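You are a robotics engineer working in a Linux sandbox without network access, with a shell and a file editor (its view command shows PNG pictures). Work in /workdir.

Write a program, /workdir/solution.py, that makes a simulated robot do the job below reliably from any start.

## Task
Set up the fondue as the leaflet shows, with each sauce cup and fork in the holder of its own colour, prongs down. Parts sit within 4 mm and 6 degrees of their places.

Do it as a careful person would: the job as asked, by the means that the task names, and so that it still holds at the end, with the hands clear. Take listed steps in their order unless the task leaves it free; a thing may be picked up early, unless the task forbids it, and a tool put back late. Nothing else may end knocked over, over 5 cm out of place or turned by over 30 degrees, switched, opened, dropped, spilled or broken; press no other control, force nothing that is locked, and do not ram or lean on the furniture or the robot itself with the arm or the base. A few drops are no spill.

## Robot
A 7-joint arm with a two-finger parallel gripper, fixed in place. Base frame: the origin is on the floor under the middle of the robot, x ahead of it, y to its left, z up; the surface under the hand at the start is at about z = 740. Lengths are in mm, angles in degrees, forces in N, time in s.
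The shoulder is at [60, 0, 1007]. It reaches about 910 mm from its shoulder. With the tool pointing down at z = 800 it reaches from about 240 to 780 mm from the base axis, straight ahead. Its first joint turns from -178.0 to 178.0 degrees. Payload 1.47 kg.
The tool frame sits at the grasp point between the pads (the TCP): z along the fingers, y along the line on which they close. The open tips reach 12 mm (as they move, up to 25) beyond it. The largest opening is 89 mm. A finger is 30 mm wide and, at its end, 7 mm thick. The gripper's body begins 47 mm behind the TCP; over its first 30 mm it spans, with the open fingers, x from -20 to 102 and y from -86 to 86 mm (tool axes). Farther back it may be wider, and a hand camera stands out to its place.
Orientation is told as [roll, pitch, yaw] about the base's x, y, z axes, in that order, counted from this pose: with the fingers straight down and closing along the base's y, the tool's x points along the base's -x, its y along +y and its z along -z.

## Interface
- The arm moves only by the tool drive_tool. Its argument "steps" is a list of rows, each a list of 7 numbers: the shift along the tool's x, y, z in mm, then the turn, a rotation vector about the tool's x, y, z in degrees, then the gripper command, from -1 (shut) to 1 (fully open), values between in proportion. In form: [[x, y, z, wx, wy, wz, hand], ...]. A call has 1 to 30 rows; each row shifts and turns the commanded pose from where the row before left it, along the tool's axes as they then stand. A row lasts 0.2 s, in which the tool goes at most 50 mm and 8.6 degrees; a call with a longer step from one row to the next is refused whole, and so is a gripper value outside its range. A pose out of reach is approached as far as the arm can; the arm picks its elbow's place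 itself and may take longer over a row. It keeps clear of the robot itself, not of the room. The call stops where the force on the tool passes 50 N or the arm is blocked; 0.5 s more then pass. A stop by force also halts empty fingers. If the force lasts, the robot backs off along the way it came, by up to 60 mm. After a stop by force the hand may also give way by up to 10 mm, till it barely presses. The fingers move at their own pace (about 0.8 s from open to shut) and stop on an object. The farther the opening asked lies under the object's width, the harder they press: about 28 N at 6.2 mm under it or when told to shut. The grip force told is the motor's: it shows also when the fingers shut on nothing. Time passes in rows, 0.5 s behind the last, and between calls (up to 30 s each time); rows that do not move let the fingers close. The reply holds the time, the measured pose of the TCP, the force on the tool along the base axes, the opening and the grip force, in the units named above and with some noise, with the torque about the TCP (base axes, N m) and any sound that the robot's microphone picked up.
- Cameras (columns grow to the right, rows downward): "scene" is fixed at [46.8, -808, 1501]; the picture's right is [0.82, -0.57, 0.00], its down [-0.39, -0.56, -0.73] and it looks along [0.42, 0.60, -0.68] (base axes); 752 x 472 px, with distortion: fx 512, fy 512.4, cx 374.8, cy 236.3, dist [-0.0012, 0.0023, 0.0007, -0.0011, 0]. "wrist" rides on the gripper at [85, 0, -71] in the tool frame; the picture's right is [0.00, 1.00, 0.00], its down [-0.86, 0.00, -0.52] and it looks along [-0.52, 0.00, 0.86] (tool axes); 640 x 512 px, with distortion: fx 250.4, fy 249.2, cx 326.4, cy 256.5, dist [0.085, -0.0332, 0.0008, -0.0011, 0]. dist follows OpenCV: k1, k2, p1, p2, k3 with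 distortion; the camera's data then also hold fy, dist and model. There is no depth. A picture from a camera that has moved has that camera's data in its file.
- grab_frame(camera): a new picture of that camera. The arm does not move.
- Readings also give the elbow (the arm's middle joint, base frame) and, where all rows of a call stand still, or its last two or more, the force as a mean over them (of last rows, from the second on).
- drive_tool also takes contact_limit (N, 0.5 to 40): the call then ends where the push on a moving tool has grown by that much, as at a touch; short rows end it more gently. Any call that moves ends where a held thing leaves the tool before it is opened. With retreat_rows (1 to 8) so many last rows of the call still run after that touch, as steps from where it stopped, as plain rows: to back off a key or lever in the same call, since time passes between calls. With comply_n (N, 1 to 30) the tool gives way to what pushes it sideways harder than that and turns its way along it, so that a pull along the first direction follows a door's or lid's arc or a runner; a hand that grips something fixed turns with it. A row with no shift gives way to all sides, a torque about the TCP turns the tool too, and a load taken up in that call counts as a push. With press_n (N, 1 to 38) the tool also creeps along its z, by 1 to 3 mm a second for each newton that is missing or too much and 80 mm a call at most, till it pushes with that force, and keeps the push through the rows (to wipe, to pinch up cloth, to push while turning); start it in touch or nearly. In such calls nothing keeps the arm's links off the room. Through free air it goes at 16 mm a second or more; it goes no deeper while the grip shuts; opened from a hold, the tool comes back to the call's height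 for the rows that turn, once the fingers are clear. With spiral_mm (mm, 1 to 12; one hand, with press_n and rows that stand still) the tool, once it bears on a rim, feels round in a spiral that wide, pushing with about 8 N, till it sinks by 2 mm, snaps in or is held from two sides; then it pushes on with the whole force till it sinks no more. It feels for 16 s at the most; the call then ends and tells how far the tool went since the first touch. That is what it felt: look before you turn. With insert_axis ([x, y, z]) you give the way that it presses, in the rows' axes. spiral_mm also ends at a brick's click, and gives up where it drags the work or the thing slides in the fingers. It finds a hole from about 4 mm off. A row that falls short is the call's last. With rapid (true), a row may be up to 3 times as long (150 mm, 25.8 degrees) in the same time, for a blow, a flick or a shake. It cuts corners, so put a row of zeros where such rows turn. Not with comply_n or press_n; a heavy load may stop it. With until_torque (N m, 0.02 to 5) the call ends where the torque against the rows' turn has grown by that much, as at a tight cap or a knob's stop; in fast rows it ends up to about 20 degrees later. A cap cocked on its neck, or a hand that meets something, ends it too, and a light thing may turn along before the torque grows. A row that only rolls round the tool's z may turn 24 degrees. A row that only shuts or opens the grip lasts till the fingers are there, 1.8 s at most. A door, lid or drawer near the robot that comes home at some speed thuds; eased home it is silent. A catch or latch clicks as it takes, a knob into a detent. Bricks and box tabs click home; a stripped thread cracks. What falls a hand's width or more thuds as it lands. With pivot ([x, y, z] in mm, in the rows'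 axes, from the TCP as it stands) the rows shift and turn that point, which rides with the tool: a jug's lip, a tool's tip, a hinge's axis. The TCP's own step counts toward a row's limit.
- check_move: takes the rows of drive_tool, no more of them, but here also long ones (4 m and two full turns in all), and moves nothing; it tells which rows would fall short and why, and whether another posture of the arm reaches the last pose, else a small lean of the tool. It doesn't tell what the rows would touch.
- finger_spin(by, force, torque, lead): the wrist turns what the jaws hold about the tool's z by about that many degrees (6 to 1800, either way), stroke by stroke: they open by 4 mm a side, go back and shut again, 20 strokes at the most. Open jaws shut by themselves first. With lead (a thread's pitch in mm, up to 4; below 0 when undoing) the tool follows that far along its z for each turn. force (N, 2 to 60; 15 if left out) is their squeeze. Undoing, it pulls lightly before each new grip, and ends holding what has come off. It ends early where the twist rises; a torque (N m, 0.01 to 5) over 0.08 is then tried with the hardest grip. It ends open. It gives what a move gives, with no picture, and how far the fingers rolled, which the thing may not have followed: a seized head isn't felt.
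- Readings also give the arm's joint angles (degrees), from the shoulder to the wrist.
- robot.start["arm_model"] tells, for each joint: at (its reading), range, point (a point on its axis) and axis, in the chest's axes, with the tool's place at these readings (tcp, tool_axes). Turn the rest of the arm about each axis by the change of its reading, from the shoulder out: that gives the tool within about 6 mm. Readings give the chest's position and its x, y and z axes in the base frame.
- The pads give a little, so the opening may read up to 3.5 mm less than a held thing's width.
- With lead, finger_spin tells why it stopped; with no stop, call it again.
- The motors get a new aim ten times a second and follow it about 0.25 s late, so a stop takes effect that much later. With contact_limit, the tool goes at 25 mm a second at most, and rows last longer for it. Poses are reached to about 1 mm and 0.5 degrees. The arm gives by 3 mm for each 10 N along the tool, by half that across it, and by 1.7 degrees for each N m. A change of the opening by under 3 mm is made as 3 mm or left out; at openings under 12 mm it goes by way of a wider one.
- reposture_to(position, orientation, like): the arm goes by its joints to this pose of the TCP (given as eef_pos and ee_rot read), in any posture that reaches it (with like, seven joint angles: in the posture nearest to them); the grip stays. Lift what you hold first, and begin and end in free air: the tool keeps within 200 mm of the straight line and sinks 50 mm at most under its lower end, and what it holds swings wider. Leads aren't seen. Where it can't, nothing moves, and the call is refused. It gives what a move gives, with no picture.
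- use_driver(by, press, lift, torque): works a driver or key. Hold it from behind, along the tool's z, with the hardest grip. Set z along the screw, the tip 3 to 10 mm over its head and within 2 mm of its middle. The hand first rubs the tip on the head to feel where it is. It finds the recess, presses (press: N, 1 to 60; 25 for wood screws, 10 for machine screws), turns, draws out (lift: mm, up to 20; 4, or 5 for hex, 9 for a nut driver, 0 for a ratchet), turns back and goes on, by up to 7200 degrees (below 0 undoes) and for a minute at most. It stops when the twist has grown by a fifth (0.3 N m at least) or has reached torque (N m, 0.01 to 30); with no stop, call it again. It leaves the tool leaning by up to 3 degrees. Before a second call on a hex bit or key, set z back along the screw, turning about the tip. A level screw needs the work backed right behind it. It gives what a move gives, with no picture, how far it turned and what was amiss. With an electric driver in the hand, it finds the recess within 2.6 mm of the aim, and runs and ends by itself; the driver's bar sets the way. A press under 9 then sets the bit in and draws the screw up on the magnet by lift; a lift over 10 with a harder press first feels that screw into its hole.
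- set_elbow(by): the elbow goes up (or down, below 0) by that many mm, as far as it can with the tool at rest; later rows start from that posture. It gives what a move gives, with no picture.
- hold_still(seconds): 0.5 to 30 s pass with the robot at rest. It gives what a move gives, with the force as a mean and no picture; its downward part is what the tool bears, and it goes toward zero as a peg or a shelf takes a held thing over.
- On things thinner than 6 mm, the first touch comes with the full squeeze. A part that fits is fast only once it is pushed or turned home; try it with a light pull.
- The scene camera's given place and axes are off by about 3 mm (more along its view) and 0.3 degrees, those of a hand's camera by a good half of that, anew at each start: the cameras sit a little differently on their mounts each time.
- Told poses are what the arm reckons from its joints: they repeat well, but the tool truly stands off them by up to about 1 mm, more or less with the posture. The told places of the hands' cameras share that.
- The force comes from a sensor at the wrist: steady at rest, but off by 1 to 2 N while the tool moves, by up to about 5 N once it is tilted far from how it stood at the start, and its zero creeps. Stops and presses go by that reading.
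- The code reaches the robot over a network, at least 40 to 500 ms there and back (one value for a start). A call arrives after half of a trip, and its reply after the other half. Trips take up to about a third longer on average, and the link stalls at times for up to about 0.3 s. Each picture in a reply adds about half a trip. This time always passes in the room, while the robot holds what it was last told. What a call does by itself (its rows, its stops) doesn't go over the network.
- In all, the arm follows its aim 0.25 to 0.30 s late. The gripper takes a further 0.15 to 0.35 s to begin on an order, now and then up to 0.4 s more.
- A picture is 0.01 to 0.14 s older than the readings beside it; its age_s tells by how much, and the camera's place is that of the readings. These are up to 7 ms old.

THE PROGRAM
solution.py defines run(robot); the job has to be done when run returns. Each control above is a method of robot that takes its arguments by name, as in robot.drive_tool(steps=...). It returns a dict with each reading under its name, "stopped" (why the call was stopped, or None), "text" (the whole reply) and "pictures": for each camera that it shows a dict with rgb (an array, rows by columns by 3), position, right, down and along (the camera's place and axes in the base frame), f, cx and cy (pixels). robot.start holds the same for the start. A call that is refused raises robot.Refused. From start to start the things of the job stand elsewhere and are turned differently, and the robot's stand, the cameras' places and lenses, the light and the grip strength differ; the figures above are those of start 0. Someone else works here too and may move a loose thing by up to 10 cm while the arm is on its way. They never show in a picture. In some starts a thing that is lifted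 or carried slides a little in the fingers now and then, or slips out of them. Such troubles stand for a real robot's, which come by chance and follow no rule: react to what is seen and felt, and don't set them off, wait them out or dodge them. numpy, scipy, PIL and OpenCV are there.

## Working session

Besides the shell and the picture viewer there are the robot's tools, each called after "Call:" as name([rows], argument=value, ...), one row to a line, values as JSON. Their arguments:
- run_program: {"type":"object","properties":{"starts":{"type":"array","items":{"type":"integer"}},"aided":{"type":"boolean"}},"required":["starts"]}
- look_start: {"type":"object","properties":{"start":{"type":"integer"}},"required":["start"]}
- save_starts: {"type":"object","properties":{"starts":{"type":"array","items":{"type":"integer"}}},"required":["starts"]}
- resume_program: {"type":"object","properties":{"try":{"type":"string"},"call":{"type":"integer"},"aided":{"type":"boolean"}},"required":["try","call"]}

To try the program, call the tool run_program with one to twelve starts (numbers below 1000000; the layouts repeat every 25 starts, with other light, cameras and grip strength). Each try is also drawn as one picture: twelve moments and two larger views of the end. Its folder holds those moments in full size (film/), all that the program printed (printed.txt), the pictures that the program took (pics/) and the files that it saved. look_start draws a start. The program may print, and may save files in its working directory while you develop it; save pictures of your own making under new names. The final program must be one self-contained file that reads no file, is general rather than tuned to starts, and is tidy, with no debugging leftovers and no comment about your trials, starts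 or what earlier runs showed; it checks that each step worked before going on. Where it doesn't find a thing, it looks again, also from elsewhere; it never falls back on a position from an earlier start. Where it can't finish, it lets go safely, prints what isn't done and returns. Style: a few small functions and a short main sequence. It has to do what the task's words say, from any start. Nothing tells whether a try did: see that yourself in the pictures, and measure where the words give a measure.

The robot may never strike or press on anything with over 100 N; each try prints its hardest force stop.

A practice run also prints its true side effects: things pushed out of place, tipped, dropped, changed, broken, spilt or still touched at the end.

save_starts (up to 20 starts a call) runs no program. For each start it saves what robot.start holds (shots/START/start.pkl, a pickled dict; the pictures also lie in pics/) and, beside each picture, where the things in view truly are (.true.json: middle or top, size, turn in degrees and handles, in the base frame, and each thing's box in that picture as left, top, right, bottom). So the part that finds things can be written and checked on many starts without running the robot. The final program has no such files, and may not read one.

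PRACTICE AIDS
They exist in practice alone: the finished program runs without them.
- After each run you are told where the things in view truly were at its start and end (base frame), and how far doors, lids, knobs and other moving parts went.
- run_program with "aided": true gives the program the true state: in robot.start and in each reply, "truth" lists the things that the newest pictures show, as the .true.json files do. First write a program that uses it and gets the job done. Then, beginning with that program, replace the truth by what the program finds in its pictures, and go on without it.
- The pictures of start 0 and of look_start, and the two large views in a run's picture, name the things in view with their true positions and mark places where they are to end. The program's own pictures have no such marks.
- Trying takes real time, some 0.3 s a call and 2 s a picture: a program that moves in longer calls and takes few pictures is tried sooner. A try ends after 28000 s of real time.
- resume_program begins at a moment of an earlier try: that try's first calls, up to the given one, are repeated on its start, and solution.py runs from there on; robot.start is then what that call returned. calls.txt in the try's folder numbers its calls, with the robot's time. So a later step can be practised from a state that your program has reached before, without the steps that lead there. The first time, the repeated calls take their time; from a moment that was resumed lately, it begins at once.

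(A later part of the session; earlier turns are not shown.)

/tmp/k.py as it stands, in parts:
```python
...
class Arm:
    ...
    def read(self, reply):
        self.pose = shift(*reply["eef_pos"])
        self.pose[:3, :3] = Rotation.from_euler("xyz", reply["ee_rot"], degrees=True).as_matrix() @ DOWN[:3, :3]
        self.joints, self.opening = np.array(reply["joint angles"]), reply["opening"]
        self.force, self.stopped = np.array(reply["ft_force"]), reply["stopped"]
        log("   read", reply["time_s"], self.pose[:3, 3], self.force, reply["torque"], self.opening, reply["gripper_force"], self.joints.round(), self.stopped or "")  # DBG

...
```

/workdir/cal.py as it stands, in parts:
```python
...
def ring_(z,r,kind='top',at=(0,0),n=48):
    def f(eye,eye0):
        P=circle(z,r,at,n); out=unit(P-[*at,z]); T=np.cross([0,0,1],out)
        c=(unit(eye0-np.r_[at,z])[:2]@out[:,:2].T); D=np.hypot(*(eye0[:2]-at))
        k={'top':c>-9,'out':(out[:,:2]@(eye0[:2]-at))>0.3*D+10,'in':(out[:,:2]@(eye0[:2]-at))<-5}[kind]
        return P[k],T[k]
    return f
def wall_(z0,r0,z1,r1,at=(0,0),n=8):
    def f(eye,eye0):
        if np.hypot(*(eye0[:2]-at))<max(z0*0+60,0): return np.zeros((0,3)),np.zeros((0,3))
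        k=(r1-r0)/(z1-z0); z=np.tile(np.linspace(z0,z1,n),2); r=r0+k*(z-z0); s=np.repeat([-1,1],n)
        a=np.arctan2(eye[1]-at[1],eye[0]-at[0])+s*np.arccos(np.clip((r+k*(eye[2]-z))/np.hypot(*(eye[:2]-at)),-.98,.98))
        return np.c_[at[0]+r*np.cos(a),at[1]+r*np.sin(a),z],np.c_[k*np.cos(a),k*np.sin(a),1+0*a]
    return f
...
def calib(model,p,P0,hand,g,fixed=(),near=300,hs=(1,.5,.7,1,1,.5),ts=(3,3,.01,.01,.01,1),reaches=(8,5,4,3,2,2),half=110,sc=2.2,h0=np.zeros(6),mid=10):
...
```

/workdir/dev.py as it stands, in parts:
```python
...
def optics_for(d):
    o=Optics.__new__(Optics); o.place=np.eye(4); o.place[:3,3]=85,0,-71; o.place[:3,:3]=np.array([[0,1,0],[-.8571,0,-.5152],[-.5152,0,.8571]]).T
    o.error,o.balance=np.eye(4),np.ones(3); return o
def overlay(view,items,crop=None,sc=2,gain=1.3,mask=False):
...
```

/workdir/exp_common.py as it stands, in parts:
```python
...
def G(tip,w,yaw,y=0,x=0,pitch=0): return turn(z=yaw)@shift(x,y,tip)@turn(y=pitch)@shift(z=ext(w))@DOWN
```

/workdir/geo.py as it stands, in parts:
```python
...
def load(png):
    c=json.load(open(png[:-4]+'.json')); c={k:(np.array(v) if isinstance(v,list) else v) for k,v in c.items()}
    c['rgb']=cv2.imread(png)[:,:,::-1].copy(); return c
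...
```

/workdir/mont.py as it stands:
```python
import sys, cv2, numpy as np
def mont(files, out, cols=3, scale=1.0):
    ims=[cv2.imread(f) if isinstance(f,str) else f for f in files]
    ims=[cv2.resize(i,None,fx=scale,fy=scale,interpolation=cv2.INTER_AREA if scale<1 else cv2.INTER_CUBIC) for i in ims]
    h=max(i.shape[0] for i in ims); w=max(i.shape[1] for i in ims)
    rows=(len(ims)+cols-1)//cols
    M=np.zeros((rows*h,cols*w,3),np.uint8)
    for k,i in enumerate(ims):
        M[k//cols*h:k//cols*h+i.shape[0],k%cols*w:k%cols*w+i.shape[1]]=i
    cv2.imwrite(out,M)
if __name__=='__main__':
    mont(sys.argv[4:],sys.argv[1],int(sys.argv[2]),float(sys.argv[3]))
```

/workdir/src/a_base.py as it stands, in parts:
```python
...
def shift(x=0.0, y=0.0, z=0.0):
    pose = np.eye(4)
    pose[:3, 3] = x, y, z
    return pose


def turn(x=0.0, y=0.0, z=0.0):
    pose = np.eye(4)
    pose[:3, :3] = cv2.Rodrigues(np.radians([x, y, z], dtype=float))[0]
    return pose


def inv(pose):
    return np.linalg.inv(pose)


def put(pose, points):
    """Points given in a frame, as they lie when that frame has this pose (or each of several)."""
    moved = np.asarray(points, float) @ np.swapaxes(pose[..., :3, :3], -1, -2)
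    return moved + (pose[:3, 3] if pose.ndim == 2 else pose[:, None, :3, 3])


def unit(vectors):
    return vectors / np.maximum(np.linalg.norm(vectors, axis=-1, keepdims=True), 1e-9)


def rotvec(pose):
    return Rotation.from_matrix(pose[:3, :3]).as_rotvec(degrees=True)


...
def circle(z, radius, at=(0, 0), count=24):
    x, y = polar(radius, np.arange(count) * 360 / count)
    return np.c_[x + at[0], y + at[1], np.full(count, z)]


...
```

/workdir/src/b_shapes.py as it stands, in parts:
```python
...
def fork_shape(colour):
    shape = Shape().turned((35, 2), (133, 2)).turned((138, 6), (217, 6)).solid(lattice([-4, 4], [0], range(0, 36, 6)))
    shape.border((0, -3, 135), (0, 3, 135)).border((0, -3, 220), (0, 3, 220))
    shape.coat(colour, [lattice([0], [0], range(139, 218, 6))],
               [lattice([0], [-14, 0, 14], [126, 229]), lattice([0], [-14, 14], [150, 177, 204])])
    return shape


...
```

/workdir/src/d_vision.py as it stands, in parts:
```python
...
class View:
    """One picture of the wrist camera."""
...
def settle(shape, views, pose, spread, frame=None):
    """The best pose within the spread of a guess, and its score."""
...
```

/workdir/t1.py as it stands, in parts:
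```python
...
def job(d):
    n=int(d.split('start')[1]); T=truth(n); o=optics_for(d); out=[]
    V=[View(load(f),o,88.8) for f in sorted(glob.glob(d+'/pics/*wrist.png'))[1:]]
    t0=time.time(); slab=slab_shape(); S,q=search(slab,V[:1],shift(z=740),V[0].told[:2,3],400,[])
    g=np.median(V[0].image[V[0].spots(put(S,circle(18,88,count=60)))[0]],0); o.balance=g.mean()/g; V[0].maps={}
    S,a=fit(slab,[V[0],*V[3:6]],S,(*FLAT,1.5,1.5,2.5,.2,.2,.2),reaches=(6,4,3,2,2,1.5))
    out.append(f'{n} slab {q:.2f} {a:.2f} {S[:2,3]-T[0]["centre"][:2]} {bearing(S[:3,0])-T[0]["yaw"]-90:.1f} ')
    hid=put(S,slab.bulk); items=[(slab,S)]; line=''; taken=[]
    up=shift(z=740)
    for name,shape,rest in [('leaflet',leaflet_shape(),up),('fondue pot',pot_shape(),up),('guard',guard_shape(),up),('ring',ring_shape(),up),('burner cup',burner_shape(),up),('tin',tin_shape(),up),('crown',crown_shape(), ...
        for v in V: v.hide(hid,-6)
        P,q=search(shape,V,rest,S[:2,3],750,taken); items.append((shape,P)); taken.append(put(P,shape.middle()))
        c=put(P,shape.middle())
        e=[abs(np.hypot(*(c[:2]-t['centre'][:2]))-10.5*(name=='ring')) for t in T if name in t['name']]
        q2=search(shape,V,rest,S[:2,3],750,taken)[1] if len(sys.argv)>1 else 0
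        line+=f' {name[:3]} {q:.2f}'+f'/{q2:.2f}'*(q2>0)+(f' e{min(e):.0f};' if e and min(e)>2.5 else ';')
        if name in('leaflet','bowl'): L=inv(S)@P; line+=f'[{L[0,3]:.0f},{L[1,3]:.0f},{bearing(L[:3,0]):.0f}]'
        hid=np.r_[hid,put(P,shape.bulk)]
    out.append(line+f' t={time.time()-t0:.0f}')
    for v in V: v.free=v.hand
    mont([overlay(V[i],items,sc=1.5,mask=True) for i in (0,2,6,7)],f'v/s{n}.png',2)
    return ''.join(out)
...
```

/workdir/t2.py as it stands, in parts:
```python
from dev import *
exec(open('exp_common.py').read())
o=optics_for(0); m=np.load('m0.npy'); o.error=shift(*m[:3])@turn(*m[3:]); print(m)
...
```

```bash
cd /workdir && sed -i "s/'\*(q2>0)/'*int(q2>0)/" t1.py && export OMP_NUM_THREADS=1; time python3 t1.py 2
```

```text
101 slab 0.43 0.72 [-0.81  0.19] 0.0  lea 0.60/0.29;[259,19,6] fon 0.25/0.11; gua 0.51; rin 0.49/0.14; bur 0.57; tin 0.58; cro 0.47; yel 0.50; blu 0.49; red 0.43; gre 0.40; yel 0.66/0.48; blu 0.65/0.49 e3; red 0.59/0.42; gre 0.54/0.34; leg 0.50/0.49; leg 0.49/0.48; leg 0.47/0.15; bow 0.22;[240,-417,-164] t=19
103 slab 0.36 0.70 [0.34 0.28] -0.1  lea 0.69/0.38;[274,-81,-3] fon 0.38; gua 0.66; rin 0.49/0.11; bur 0.56/0.19; tin 0.58; cro 0.56/0.21; yel 0.39; blu 0.53; red 0.39; gre 0.45; yel 0.63/0.48; blu 0.71/0.44; red 0.62/0.39; gre 0.56/0.32; leg 0.52/0.39; leg 0.39/0.39; leg 0.38/0.13; bow 0.19/0.15;[246,-412,-70] t=18
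105 slab 0.44 0.72 [0.58 0.01] 0.5  lea 0.59/0.38;[243,-11,5] fon 0.27/0.13; gua 0.58; rin 0.47/0.13; bur 0.58/0.22; tin 0.55/0.25; cro 0.59/0.21; yel 0.46; blu 0.49; red 0.47; gre 0.46; yel 0.60/0.39 e3; blu 0.62/0.45 e3; red 0.59/0.35; gre 0.53/0.50; leg 0.49/0.46; leg 0.47/0.46; leg 0.45/0.15; bow 0.23/0.18;[170,-454,-158] t=18
106 slab 0.44 0.76 [-0.4   0.91] 0.4  lea 0.43/0.73;[203,-1,-1] fon 0.45; gua 0.62; rin 0.49/0.11; bur 0.61; tin 0.62; cro 0.65/0.18; yel 0.43; blu 0.59; red 0.49; gre 0.45; yel 0.63/0.53; blu 0.62/0.49; red 0.56/0.42; gre 0.59/0.41; leg 0.46/0.42; leg 0.42/0.41; leg 0.45; bow 0.28/0.20;[243,-407,-68] t=18
110 slab 0.42 0.70 [ 0.22 -0.95] -0.4  lea 0.35/0.61;[272,-83,-4] fon 0.43/0.09; gua 0.53/0.20; rin 0.56/0.12; bur 0.57/0.17; tin 0.59; cro 0.54/0.14; yel 0.32; blu 0.43; red 0.35 e3; gre 0.44; yel 0.58/0.37 e4; blu 0.61/0.36; red 0.56/0.34; gre 0.52/0.39; leg 0.47/0.44; leg 0.49/0.47; leg 0.50; bow 0.27/0.15;[232,-438,-130] t=21
111 slab 0.40 0.76 [0.14 0.92] -0.5  lea 0.65/0.24;[271,25,-4] fon 0.49/0.16; gua 0.52; rin 0.42/0.12; bur 0.66; tin 0.61/0.25; cro 0.52/0.19; yel 0.43; blu 0.46; red 0.47; gre 0.48; yel 0.65/0.45 e3; blu 0.65/0.47; red 0.63/0.39; gre 0.60/0.52; leg 0.46/0.45; leg 0.45/0.42; leg 0.48/0.20; bow 0.25;[188,-458,-152] t=18
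114 slab 0.41 0.73 [ 0.16 -0.84] 0.0  lea 0.58/0.39;[261,-37,3] fon 0.41/0.11; gua 0.57/0.17; rin 0.42/0.12; bur 0.59; tin 0.54/0.29; cro 0.42/0.18; yel 0.36; blu 0.51; red 0.39; gre 0.45; yel 0.64/0.43; blu 0.62/0.50; red 0.61/0.43; gre 0.56/0.40; leg 0.46/0.45; leg 0.45/0.44; leg 0.44/0.23; bow 0.26/0.16;[138,-488,96] t=18
117 slab 0.08 0.37 [ 2.91 -0.73] 1.6  lea 0.62/0.43;[289,-89,-6] fon 0.31/0.14; gua 0.45/0.20 e3; rin 0.37/0.10; bur 0.43/0.19; tin 0.47; cro 0.41 e3; yel 0.42; blu 0.36; red 0.39; gre 0.29; yel 0.60/0.42 e3; blu 0.57/0.42; red 0.54/0.41; gre 0.56/0.39; leg 0.47/0.44; leg 0.47/0.43 e3; leg 0.43/0.13; bow 0.23/0.14;[161,-479,16] t=20
118 slab 0.40 0.76 [-0.01  0.1 ] -0.0  lea 0.67/0.24;[270,25,-3] fon 0.53; gua 0.68; rin 0.53/0.18; bur 0.57/0.22; tin 0.65/0.24; cro 0.59; yel 0.49; blu 0.47; red 0.46; gre 0.49; yel 0.61/0.38; blu 0.64/0.36; red 0.58/0.29; gre 0.53/0.37; leg 0.47/0.44; leg 0.44/0.37; leg 0.42/0.13; bow 0.29;[191,-467,70] t=17
119 slab 0.45 0.72 [ 0.04 -0.9 ] 0.3  lea 0.58/0.51;[267,8,7] fon 0.44/0.11; gua 0.63/0.15; rin 0.53/0.11; bur 0.55/0.19; tin 0.61/0.19; cro 0.54; yel 0.43 e3; blu 0.42; red 0.39; gre 0.42/0.13; yel 0.60/0.45; blu 0.63/0.43; red 0.57/0.30; gre 0.58/0.33; leg 0.48/0.44; leg 0.44/0.41; leg 0.46; bow 0.28/0.19;[200,-475,-143] t=18
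121 slab 0.41 0.71 [-0.61  0.13] 0.3  lea 0.60/0.29;[236,-11,-1] fon 0.46/0.07; gua 0.47; rin 0.56/0.08; bur 0.49/0.17; tin 0.56/0.24; cro 0.54/0.15; yel 0.35; blu 0.40; red 0.35; gre 0.39; yel 0.61/0.43; blu 0.61/0.56; red 0.54/0.33; gre 0.55/0.44; leg 0.45/0.41; leg 0.41/0.40; leg 0.45/0.17; bow 0.34/0.23;[233,-421,-55] t=18
123 slab 0.41 0.73 [0.16 0.28] 0.1  lea 0.67/0.34;[304,-109,-3] fon 0.43/0.16; gua 0.65; rin 0.39/0.11; bur 0.63/0.18; tin 0.62/0.27; cro 0.54; yel 0.50/0.14; blu 0.44; red 0.46; gre 0.50; yel 0.68/0.52; blu 0.69/0.41; red 0.58/0.42; gre 0.43/0.42; leg 0.46/0.45; leg 0.45/0.45; leg 0.44/0.17; bow 0.33/0.15;[234,-467,44] t=18
real	1m54.957s
user	3m40.931s
sys	0m1.938s
```

```bash
cd /workdir && cat > t3.py <<'E'
from dev import *
exec(open('exp_common.py').read())
o=optics_for(0); m=np.load('m0.npy'); o.error=shift(*m[:3])@turn(*m[3:])
D=sorted(glob.glob('runs/013_start0/pics/*wrist.png'))[1:]
sh=fork_shape('blue'); g=G(155,12,0,x=-9,pitch=75)
out=[]
v=View(load(D[0]),o,30); P=shift(447,-367,762)@turn(z=91)@shift(x=110)@turn(y=-90); P,a=fit(sh,[v],P,FLAT); print(a,put(P,[0,0,110]))
out.append(overlay(v,[(sh,P)],(put(P,[0,0,110]),150),2.4,gain=1.5))
for f in D[1:3]:
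    v=View(load(f),o,11.5); P=v.tool@inv(g); Q,a=settle(sh,[v],P,np.array([3,.7,3,1,3,1]),v.tool@shift(z=16)); d=inv(v.tool)@Q@g
    print(f,round(a,2),d[:3,3],rotvec(d),put(inv(P)@Q,[0,0,0])); 
    if f==D[2]: out.append(overlay(v,[(sh,Q)],(put(Q,[0,0,160]),180),2,gain=1.5)); out.append(overlay(v,[(sh,Q)],(put(Q,[0,0,60]),45),8,gain=1.5))
mont(out,'v/a.png',3)
E
export OMP_NUM_THREADS=1; python3 t3.py; cat body.py; head -30 runs/013_start0/log.txt | cut -c1-150
```

```text
0.7195696167574969 [ 446.99 -365.44  762.  ]
runs/013_start0/pics/011_wrist.png 0.34 [1.42 0.14 2.65] [ 0.02  3.41 -0.03] [-12.52   0.19   1.87]
runs/013_start0/pics/015_wrist.png 0.25 [ 0.82  0.1  -0.81] [-0.01 -1.21 -0.01] [3.98 0.14 0.72]
def run(robot):
    x=X(robot); a=x.a
    S=shift(506.3,-44.2,758)@turn(z=-1)
    def at(r,ang,z=0): return S@shift(*polar(r,ang),z)
    F=shift(447,-367,762)@turn(z=91.3)@shift(x=110)@turn(y=-90)
    g=G(155,12,0,x=-9,pitch=75)
    x.pick('blue fond',F,g,12,30,H=900)
    a.slide(shift(z=120)@a.aim)
    P=at(126,15)@turn(z=100)
    x.go(shift(z=130)@P@g); x.pic('blue fond'); x.pic('',cam='scene')
    a.slide(shift(z=78)@P@g); x.pic('blue fond')
    for dx,dy in ((0,0),(1.5,0),(-1.5,0),(3,0),(-3,0),(0,2),(0,-2),(0,4),(0,-4)):
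        T=P@shift(dx,dy)@g
        a.slide(shift(z=78)@T,10); a.slide(shift(z=50)@T,3,contact_limit=2.5)
        log('TRY',dx,dy,(inv(P)@a.pose@inv(g))[:3,3]); x.pic('blue fond')
    T=P@g
    a.slide(shift(z=78)@T,10); a.slide(shift(z=-4)@T,4,contact_limit=3);log('END',(inv(P)@a.pose@inv(g))[:3,3]); x.pic('blue fond')
    a.set_opening(30); a.slide(a.aim@shift(z=-50)); a.slide(shift(z=60)@a.aim); x.pic('blue fond');x.pic('',cam='scene')
   read 0.0 [ 391.    20.4 1065.7] [0. 0. 0.] [0.0, 0.0, 0.0] 88.8 0.1 [  74.  -50.  -45.  125.  -33.   94. -142.] 
PICK blue fond
   read 4.3 [ 448.6 -418.5  899.8] [-0.3 -0.3  0. ] [0.03, -0.04, -0.02] 88.8 0.1 [-50.  33.  -2.  82.  10.  78.  34.] 
   read 6.5 [ 448.5 -418.2  899.8] [-0.1  0.2  0.2] [-0.05, -0.01, -0.01] 29.6 0.0 [-50.  33.  -2.  82.  10.  78.  34.] 
pic blue fond [('blue fondue fork', [447.0, -367.0, 762.0], 1.0, 90)]
   read 8.1 [ 448.3 -419.   801.8] [ 0.1 -0.3  0.3] [0.01, 0.03, 0.0] 29.6 0.2 [-49.  39.  -2.  87.  12.  66.  32.] 
   read 9.4 [ 448.7 -419.1  777.1] [0.  0.  0.1] [-0.02, 0.01, 0.0] 29.6 0.1 [-49.  42.  -2.  88.  12.  63.  31.] 
   read 11.0 [ 448.6 -419.   777.1] [-0.2 -0.3 -0.1] [0.03, -0.02, -0.01] 11.5 28.7 [-49.  42.  -2.  88.  12.  63.  31.] 
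   read 12.3 [ 448.  -418.5  802.3] [-0.2 -0.2 -0.2] [0.02, -0.02, -0.02] 11.5 27.4 [-49.  39.  -2.  88.  12.  66.  32.] 
   read 13.7 [ 448.  -418.   899.2] [ 0.6  0.  -0.1] [-0.02, 0.1, 0.01] 11.5 28.1 [-48.  33.  -3.  82.  11.  78.  34.] 
pic blue fond [('blue fondue fork', [447.0, -367.0, 885.0], 1.0, 90)]
   read 16.1 [ 448.7 -418.3 1018.7] [ 0.2  0.  -0.1] [-0.02, 0.02, -0.01] 11.5 28.1 [-49.  32.  -4.  64.  11.  97.  36.] 
   read 19.4 [ 626.5    1.8 1047.7] [-0.2 -0.2 -0.6] [-0.05, -0.03, 0.01] 11.5 27.8 [ 25.  26.  -0.  92. -69.  96. 122.] 
pic blue fond [('blue fondue fork', [629.0, -13.0, 996.0], -71.0, 0)]
pic  []
   read 21.9 [626.6   1.4 998.1] [-0.1 -0.2 -0.4] [-0.02, -0.02, 0.0] 11.5 28.5 [ 25.  30.  -0.  94. -69.  94. 127.] 
pic blue fond [('blue fondue fork', [629.0, -14.0, 945.0], -71.0, 0)]
   read 23.2 [626.6   1.5 997.8] [-0.1 -0.2 -0.2] [0.01, -0.01, 0.01] 11.5 27.6 [ 25.  30.  -0.  94. -69.  94. 127.] 
   read 25.9 [626.4   1.1 969.4] [-0.1 -0.4 -0.3] [-0.02, -0.01, 0.01] 11.5 27.9 [ 25.  32.  -1.  95. -69.  92. 130.] 
TRY 0 0 [-0.3  0.1 50. ]
pic blue fond [('blue fondue fork', [629.0, -14.0, 916.0], -71.0, 0)]
   read 27.5 [625.5   3.5 998.4] [ 0.5 -0.1 -0.4] [-0.02, 0.01, -0.09] 11.5 27.8 [ 25.  30.  -1.  94. -68.  94. 127.] 
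   read 30.3 [626.4   2.9 969.5] [ 0.  -1.1 -0.1] [-0.12, -0.02, 0.01] 11.5 28.1 [ 25.  32.  -1.  95. -68.  93. 130.] 
TRY 1.5 0 [ 0.9 -0.  50.1]
pic blue fond [('blue fondue fork', [629.0, -13.0, 917.0], -70.0, 1)]
   read 32.1 [626.7   0.  997.9] [ 0.  -0.1 -0.2] [-0.01, -0.01, 0.0] 11.5 27.7 [ 25.  30.  -1.  94. -69.  94. 127.] 
   read 34.8 [626.5   0.5 970.3] [ 0.   0.  -0.1] [0.03, -0.01, -0.01] 11.5 28.1 [ 25.  32.  -1.  95. -68.  92. 130.] 
TRY -1.5 0 [-0.7  0.1 50.9]
pic blue fond [('blue fondue fork', [629.0, -15.0, 917.0], -69.0, 1)]
   read 36.5 [625.3   4.8 998. ] [ 0.2 -0.3 -0.4] [-0.01, -0.01, -0.03] 11.5 28.1 [ 26.  30.  -1.  94. -68.  94. 127.] 
```

View /workdir/v/a.png

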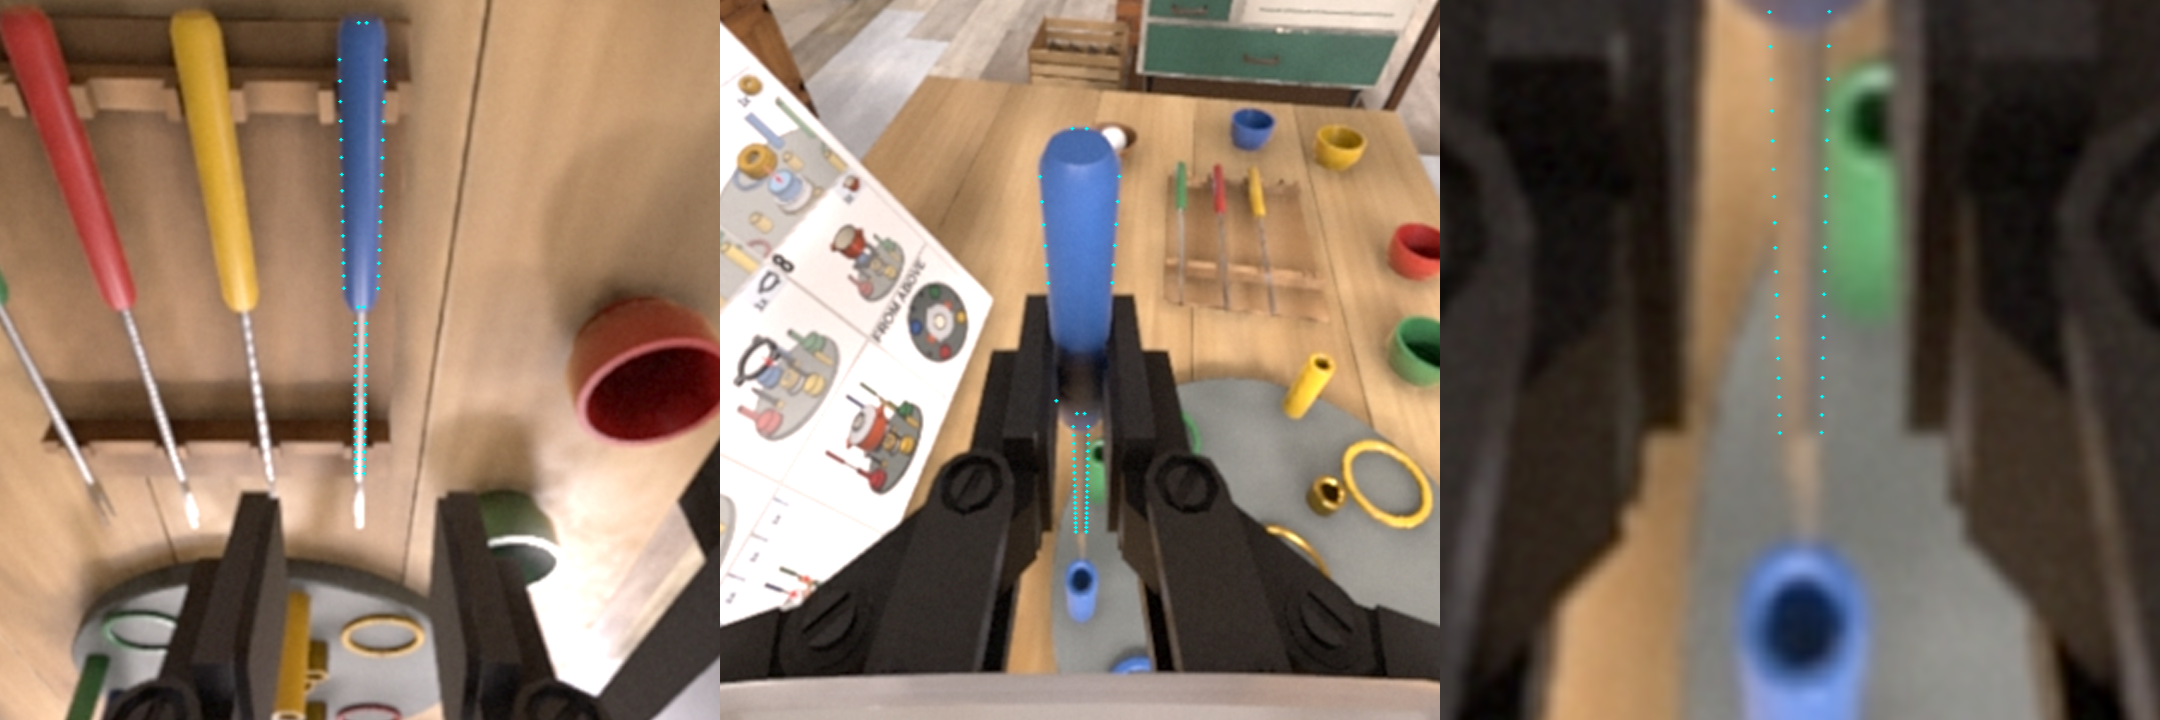

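```bash
cd /workdir && cat > cal3.py <<'E'
from cal import *
import cal
cal.TV+=[View(load(D[0]),o,30)]+[View(load(f),o,30) for f in (B[-12],B[-11]) ][1:]
def forkm(p,_):
    return [ring_(p['zt'],p['rt']),wall_(190,p['r2'],210,p['r3']),wall_(165,p['r1'],188,p['r2']),wall_(140,p['r0'],163,p['r1']),wall_(45,p['rs'],125,p['rs']),ring_(p['zb'],p['rb'],'out')]
import cal as C_
def ring_any(z,r,sgn):
    def f(eye,eye0):
        P=circle(z,r,n) if 0 else circle(z,r,count=24); out=unit(P-[0,0,z]); e=unit(eye0-P)
        k=np.maximum((out*e).sum(1)-.3,sgn*e[:,2]-.1)>0
        return P[k],np.cross([0,0,1],out)[k]
    return f
def wall2(z0,r0,z1,r1,n=8):
    def f(eye,eye0):
        k=(r1-r0)/(z1-z0); z=np.tile(np.linspace(z0,z1,n),2); r=r0+k*(z-z0); s=np.repeat([-1,1],n)
        a=np.arctan2(eye[1],eye[0])+s*np.arccos(np.clip((r+k*(eye[2]-z))/np.hypot(*eye[:2]),-.98,.98))
        return np.c_[r*np.cos(a),r*np.sin(a),z],np.c_[k*np.cos(a),k*np.sin(a),1+0*a]
    return f
def forkm(p,_):
    return [ring_any(p['zt'],p['rt'],1),wall2(190,p['r2'],211,p['r3']),wall2(165,p['r1'],188,p['r2']),wall2(140,p['r0'],163,p['r1']),wall2(45,p['rs'],125,p['rs']),ring_any(p['zb'],p['rb'],-1)]
F=shift(447,-367,762)@turn(z=91.3)@shift(x=110)@turn(y=-90)
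out=calib(forkm,dict(zt=220,rt=4,r3=6,r2=6,r1=5.7,r0=5,rs=1.6,zb=135,rb=4),F,[(f,11.5) for f in D[1:4]],G(155,12,0,x=-9,pitch=75),fixed=('zt',),hs=(2,.5,1,.2,.1,.2),reaches=(4,3,3,2,2,2),half=140,mid=165,near=420)
def legm(p,_):
    return [ring_any(p['zt'],p['rt'],1),wall2(95,p['rp'],102,p['rp'],4),ring_any(p['zs'],p['rs'],1),wall2(20,p['r'],86,p['r'],16),ring_any(p['zb'],p['rb'],-1)]
out+=calib(legm,dict(zt=105,rt=3.2,rp=4,zs=91,rs=5.8,r=6,zb=.5,rb=5.5),shift(671,-328,746),[(f,12) for f in B[-10:-7]],G(66,12,180),fixed=('zt',),hs=(1,.5,1,.2,.1,.2),reaches=(4,3,3,2,2,2),half=140,mid=65,near=420)
mont(out,'v/a.png',4)
E
export OMP_NUM_THREADS=1; python3 cal3.py; grep -n "PICK\|pic " runs/010_start0/log.txt | cut -c1-170 | tail -22
```

```text
9 {'rt': 4.39, 'r3': 5.91, 'r2': 5.86, 'r1': 5.9, 'r0': 5.83, 'rs': 1.77, 'zb': 134.96, 'rb': 3.79} table [ 0.33  0.48 -0.    0.    0.   -0.21] hand [-1.23  0.14 -0.76 -0.02  0.   -0.04]
46:PICK green s
49:pic green s [('green sauce cup', [366.0, -238.0, 758.0], -87.0, 0)]
55:pic green s [('green sauce cup', [366.0, -239.0, 858.0], -88.0, 0)]
58:pic green s [('green sauce cup', [584.0, -124.0, 898.0], -44.0, 0)]
60:pic green s [('green sauce cup', [583.0, -124.0, 790.0], -44.0, 0)]
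64:pic green s [('green sauce cup', [583.0, -124.0, 776.0], -44.0, 0)]
67:pic green s [('green sauce cup', [583.0, -124.0, 776.0], -44.0, 0)]
68:PICK leg
71:pic leg [('iron leg', [671.0, -278.0, 798.0], -91.0, 0), ('iron leg', [671.0, -328.0, 798.0], -91.0, 0), ('iron leg', [670.0, -378.0, 798.0], -91.0, 0)]
77:pic leg [('iron leg', [672.0, -278.0, 860.0], -91.0, 0), ('iron leg', [671.0, -328.0, 798.0], -91.0, 0), ('iron leg', [670.0, -378.0, 798.0], -91.0, 0)]
80:pic leg [('iron leg', [573.0, -46.0, 941.0], -92.0, 0), ('iron leg', [671.0, -328.0, 798.0], -91.0, 0), ('iron leg', [670.0, -378.0, 798.0], -91.0, 0)]
82:pic leg [('iron leg', [573.0, -46.0, 840.0], -92.0, 0), ('iron leg', [671.0, -328.0, 798.0], -91.0, 0), ('iron leg', [670.0, -378.0, 798.0], -91.0, 0)]
86:pic leg [('iron leg', [572.0, -46.0, 811.0], -92.0, 1), ('iron leg', [671.0, -328.0, 798.0], -91.0, 0), ('iron leg', [670.0, -378.0, 798.0], -91.0, 0)]
89:pic leg [('iron leg', [571.0, -46.0, 810.0], -92.0, 0), ('iron leg', [671.0, -328.0, 798.0], -91.0, 0), ('iron leg', [670.0, -378.0, 798.0], -91.0, 0)]
90:PICK leg
93:pic leg [('iron leg', [571.0, -46.0, 810.0], -92.0, 0), ('iron leg', [671.0, -328.0, 798.0], -91.0, 0), ('iron leg', [670.0, -378.0, 798.0], -91.0, 0)]
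99:pic leg [('iron leg', [571.0, -46.0, 810.0], -92.0, 0), ('iron leg', [671.0, -329.0, 859.0], -91.0, 0), ('iron leg', [670.0, -378.0, 798.0], -91.0, 0)]
102:pic leg [('iron leg', [571.0, -46.0, 810.0], -92.0, 0), ('iron leg', [475.0, 13.0, 940.0], -152.0, 0), ('iron leg', [670.0, -378.0, 798.0], -91.0, 0)]
104:pic leg [('iron leg', [571.0, -46.0, 810.0], -92.0, 0), ('iron leg', [475.0, 13.0, 838.0], -152.0, 0), ('iron leg', [670.0, -378.0, 798.0], -91.0, 0)]
108:pic leg [('iron leg', [571.0, -46.0, 810.0], -92.0, 0), ('iron leg', [475.0, 13.0, 811.0], -152.0, 0), ('iron leg', [670.0, -378.0, 798.0], -91.0, 0)]
111:pic leg [('iron leg', [571.0, -46.0, 810.0], -92.0, 0), ('iron leg', [475.0, 13.0, 810.0], -152.0, 0), ('iron leg', [670.0, -378.0, 798.0], -91.0, 0)]
112:PICK legTraceback (most recent call last):
  File "/workdir/cal3.py", line 25, in <module>
    out+=calib(legm,dict(zt=105,rt=3.2,rp=4,zs=91,rs=5.8,r=6,zb=.5,rb=5.5),shift(671,-328,746),[(f,12) for f in B[-10:-7]],G(66,12,180),fixed=('zt',),hs=(1,.5,1,.2,.1,.2),reaches=(4,3,3,2,2,2),half=140,mid=65,near=420)
         ~~~~~^^^^^^^^^^^^^^^^^^^^^^^^^^^^^^^^^^^^^^^^^^^^^^^^^^^^^^^^^^^^^^^^^^^^^^^^^^^^^^^^^^^^^^^^^^^^^^^^^^^^^^^^^^^^^^^^^^^^^^^^^^^^^^^^^^^^^^^^^^^^^^^^^^^^^^^^^^^^^^^^^^^^^^^^^^^^^^^^^^^^^^^^^^^^^^^^^^^^^^^^^^^^
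  File "/workdir/cal.py", line 47, in calib
    try: x=least_squares(res,x,loss='cauchy',f_scale=0.2*reach,max_nfev=8).x
           ~~~~~~~~~~~~~^^^^^^^^^^^^^^^^^^^^^^^^^^^^^^^^^^^^^^^^^^^^^^^^^^
    return func(*args, **kwargs)
    result = trf(vector_fun.fun, vector_fun.jac, x0, f0, J0, lb, ub, ftol, xtol,
                 gtol, max_nfev, x_scale, loss_function, tr_solver,
                 tr_options.copy(), verbose, callback=callback_wrapped)
    return trf_no_bounds(
        fun, jac, x0, f0, J0, ftol, xtol, gtol, max_nfev, x_scale,
        loss_function, tr_solver, tr_options, verbose, callback=callback)
    f_new = fun(x_new)
    self._update_fun()
    ~~~~~~~~~~~~~~~~^^
    self.f = self.fun_wrapped(xp_copy(self.x))
             ~~~~~~~~~~~~~~~~^^^^^^^^^^^^^^^^^
    return np.atleast_1d(self.fun(x))
                         ~~~~~~~~^^^
    return self.f(x, *self.args, **self.kwargs)
           ~~~~~~^^^^^^^^^^^^^^^^^^^^^^^^^^^^^^
  File "/workdir/cal.py", line 45, in res
    r=[((v.pixels(put(P,pts(x,v,P,e0)[0][s]))[0]-e)*nn).sum(1)*w for v,P,e0,(s,e,nn,w) in zip(V,poses(x),E0,M)]
                        ~~~~~~~~~~~~~~~~^^^
IndexError: boolean index did not match indexed array along axis 0; size of axis is 94 but size of corresponding boolean axis is 95
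```

View /workdir/v/a.png

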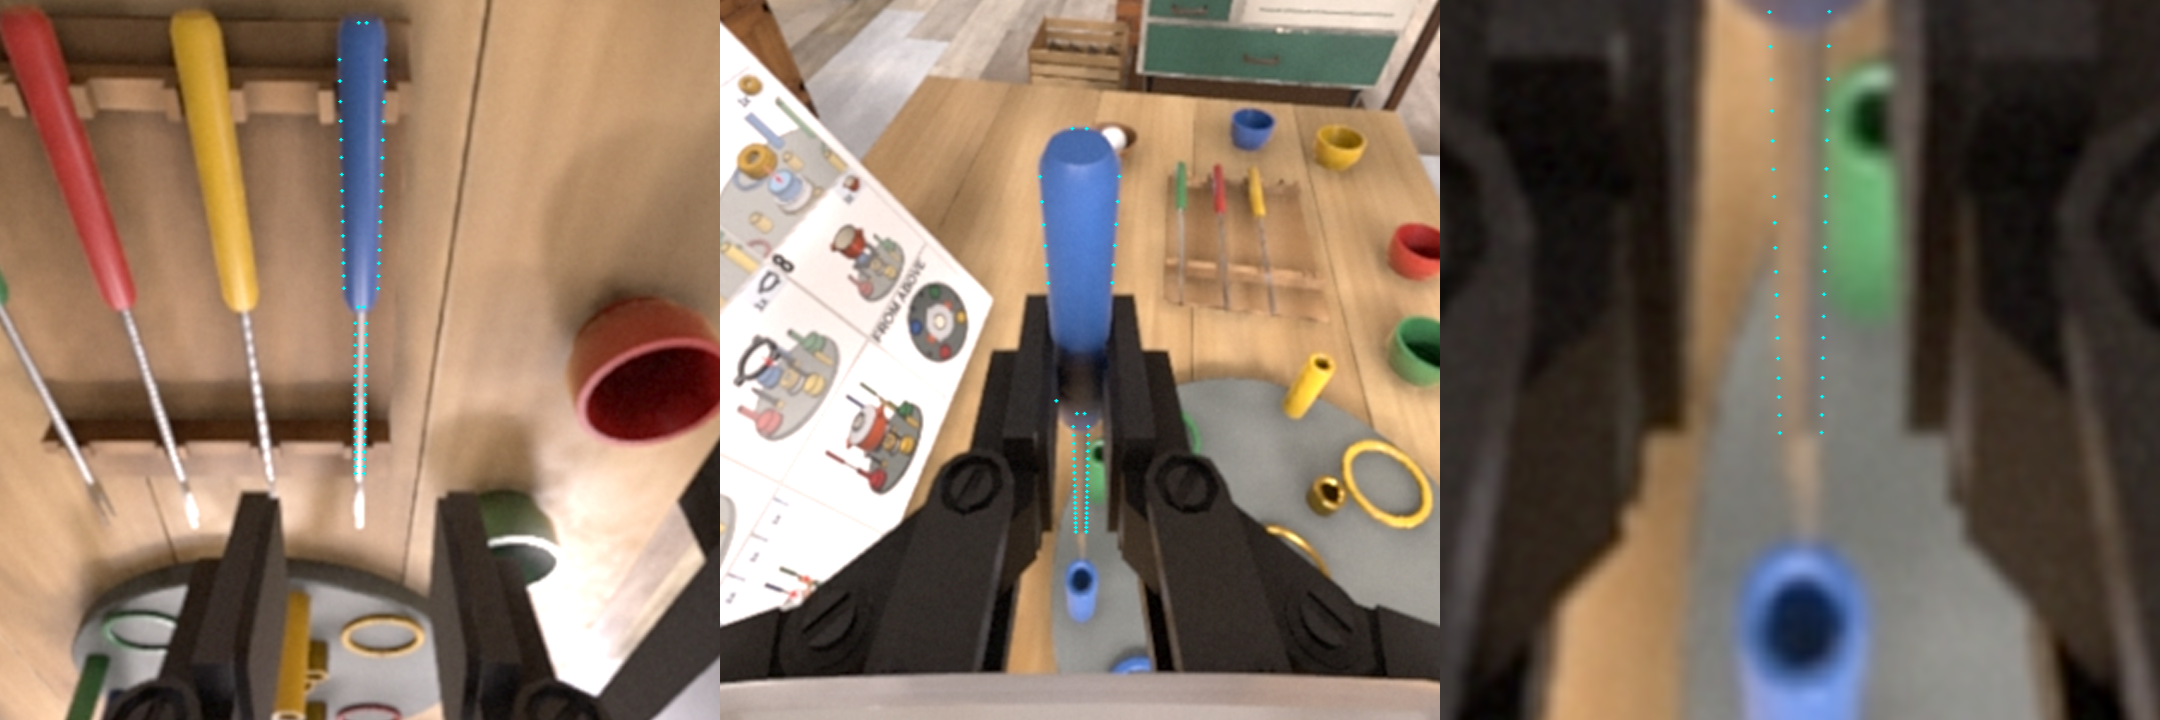

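```bash
cd /workdir && sed -i 's/out=unit(P-\[0,0,z\]); e=unit(eye0-P)/out=unit(P-[0,0,z]); e=unit(eye0-[0,0,np.round(z\/15)*15])[None]/; s/k=np.maximum((out\*e).sum(1)-.3,sgn\*e\[:,2\]-.1)>0/k=np.maximum((out*e).sum(1)-.2,sgn*e[:,2]-.1)>0/' cal3.py && export OMP_NUM_THREADS=1; python3 cal3.py
```

```text
9 {'rt': 4.4, 'r3': 5.93, 'r2': 5.89, 'r1': 5.89, 'r0': 5.83, 'rs': 1.78, 'zb': 135.02, 'rb': 4.04} table [ 0.35  0.53  0.    0.    0.   -0.22] hand [-1.3   0.14 -0.58 -0.02  0.01 -0.05]
7 {'rt': 2.33, 'rp': 3.72, 'zs': 91.52, 'rs': 5.91, 'r': 5.67, 'zb': 0.36, 'rb': 5.92} table [-0.8   0.21 -0.    0.   -0.   -0.  ] hand [-0.89  0.08  0.12  0.02 -0.01 -0.  ]
```

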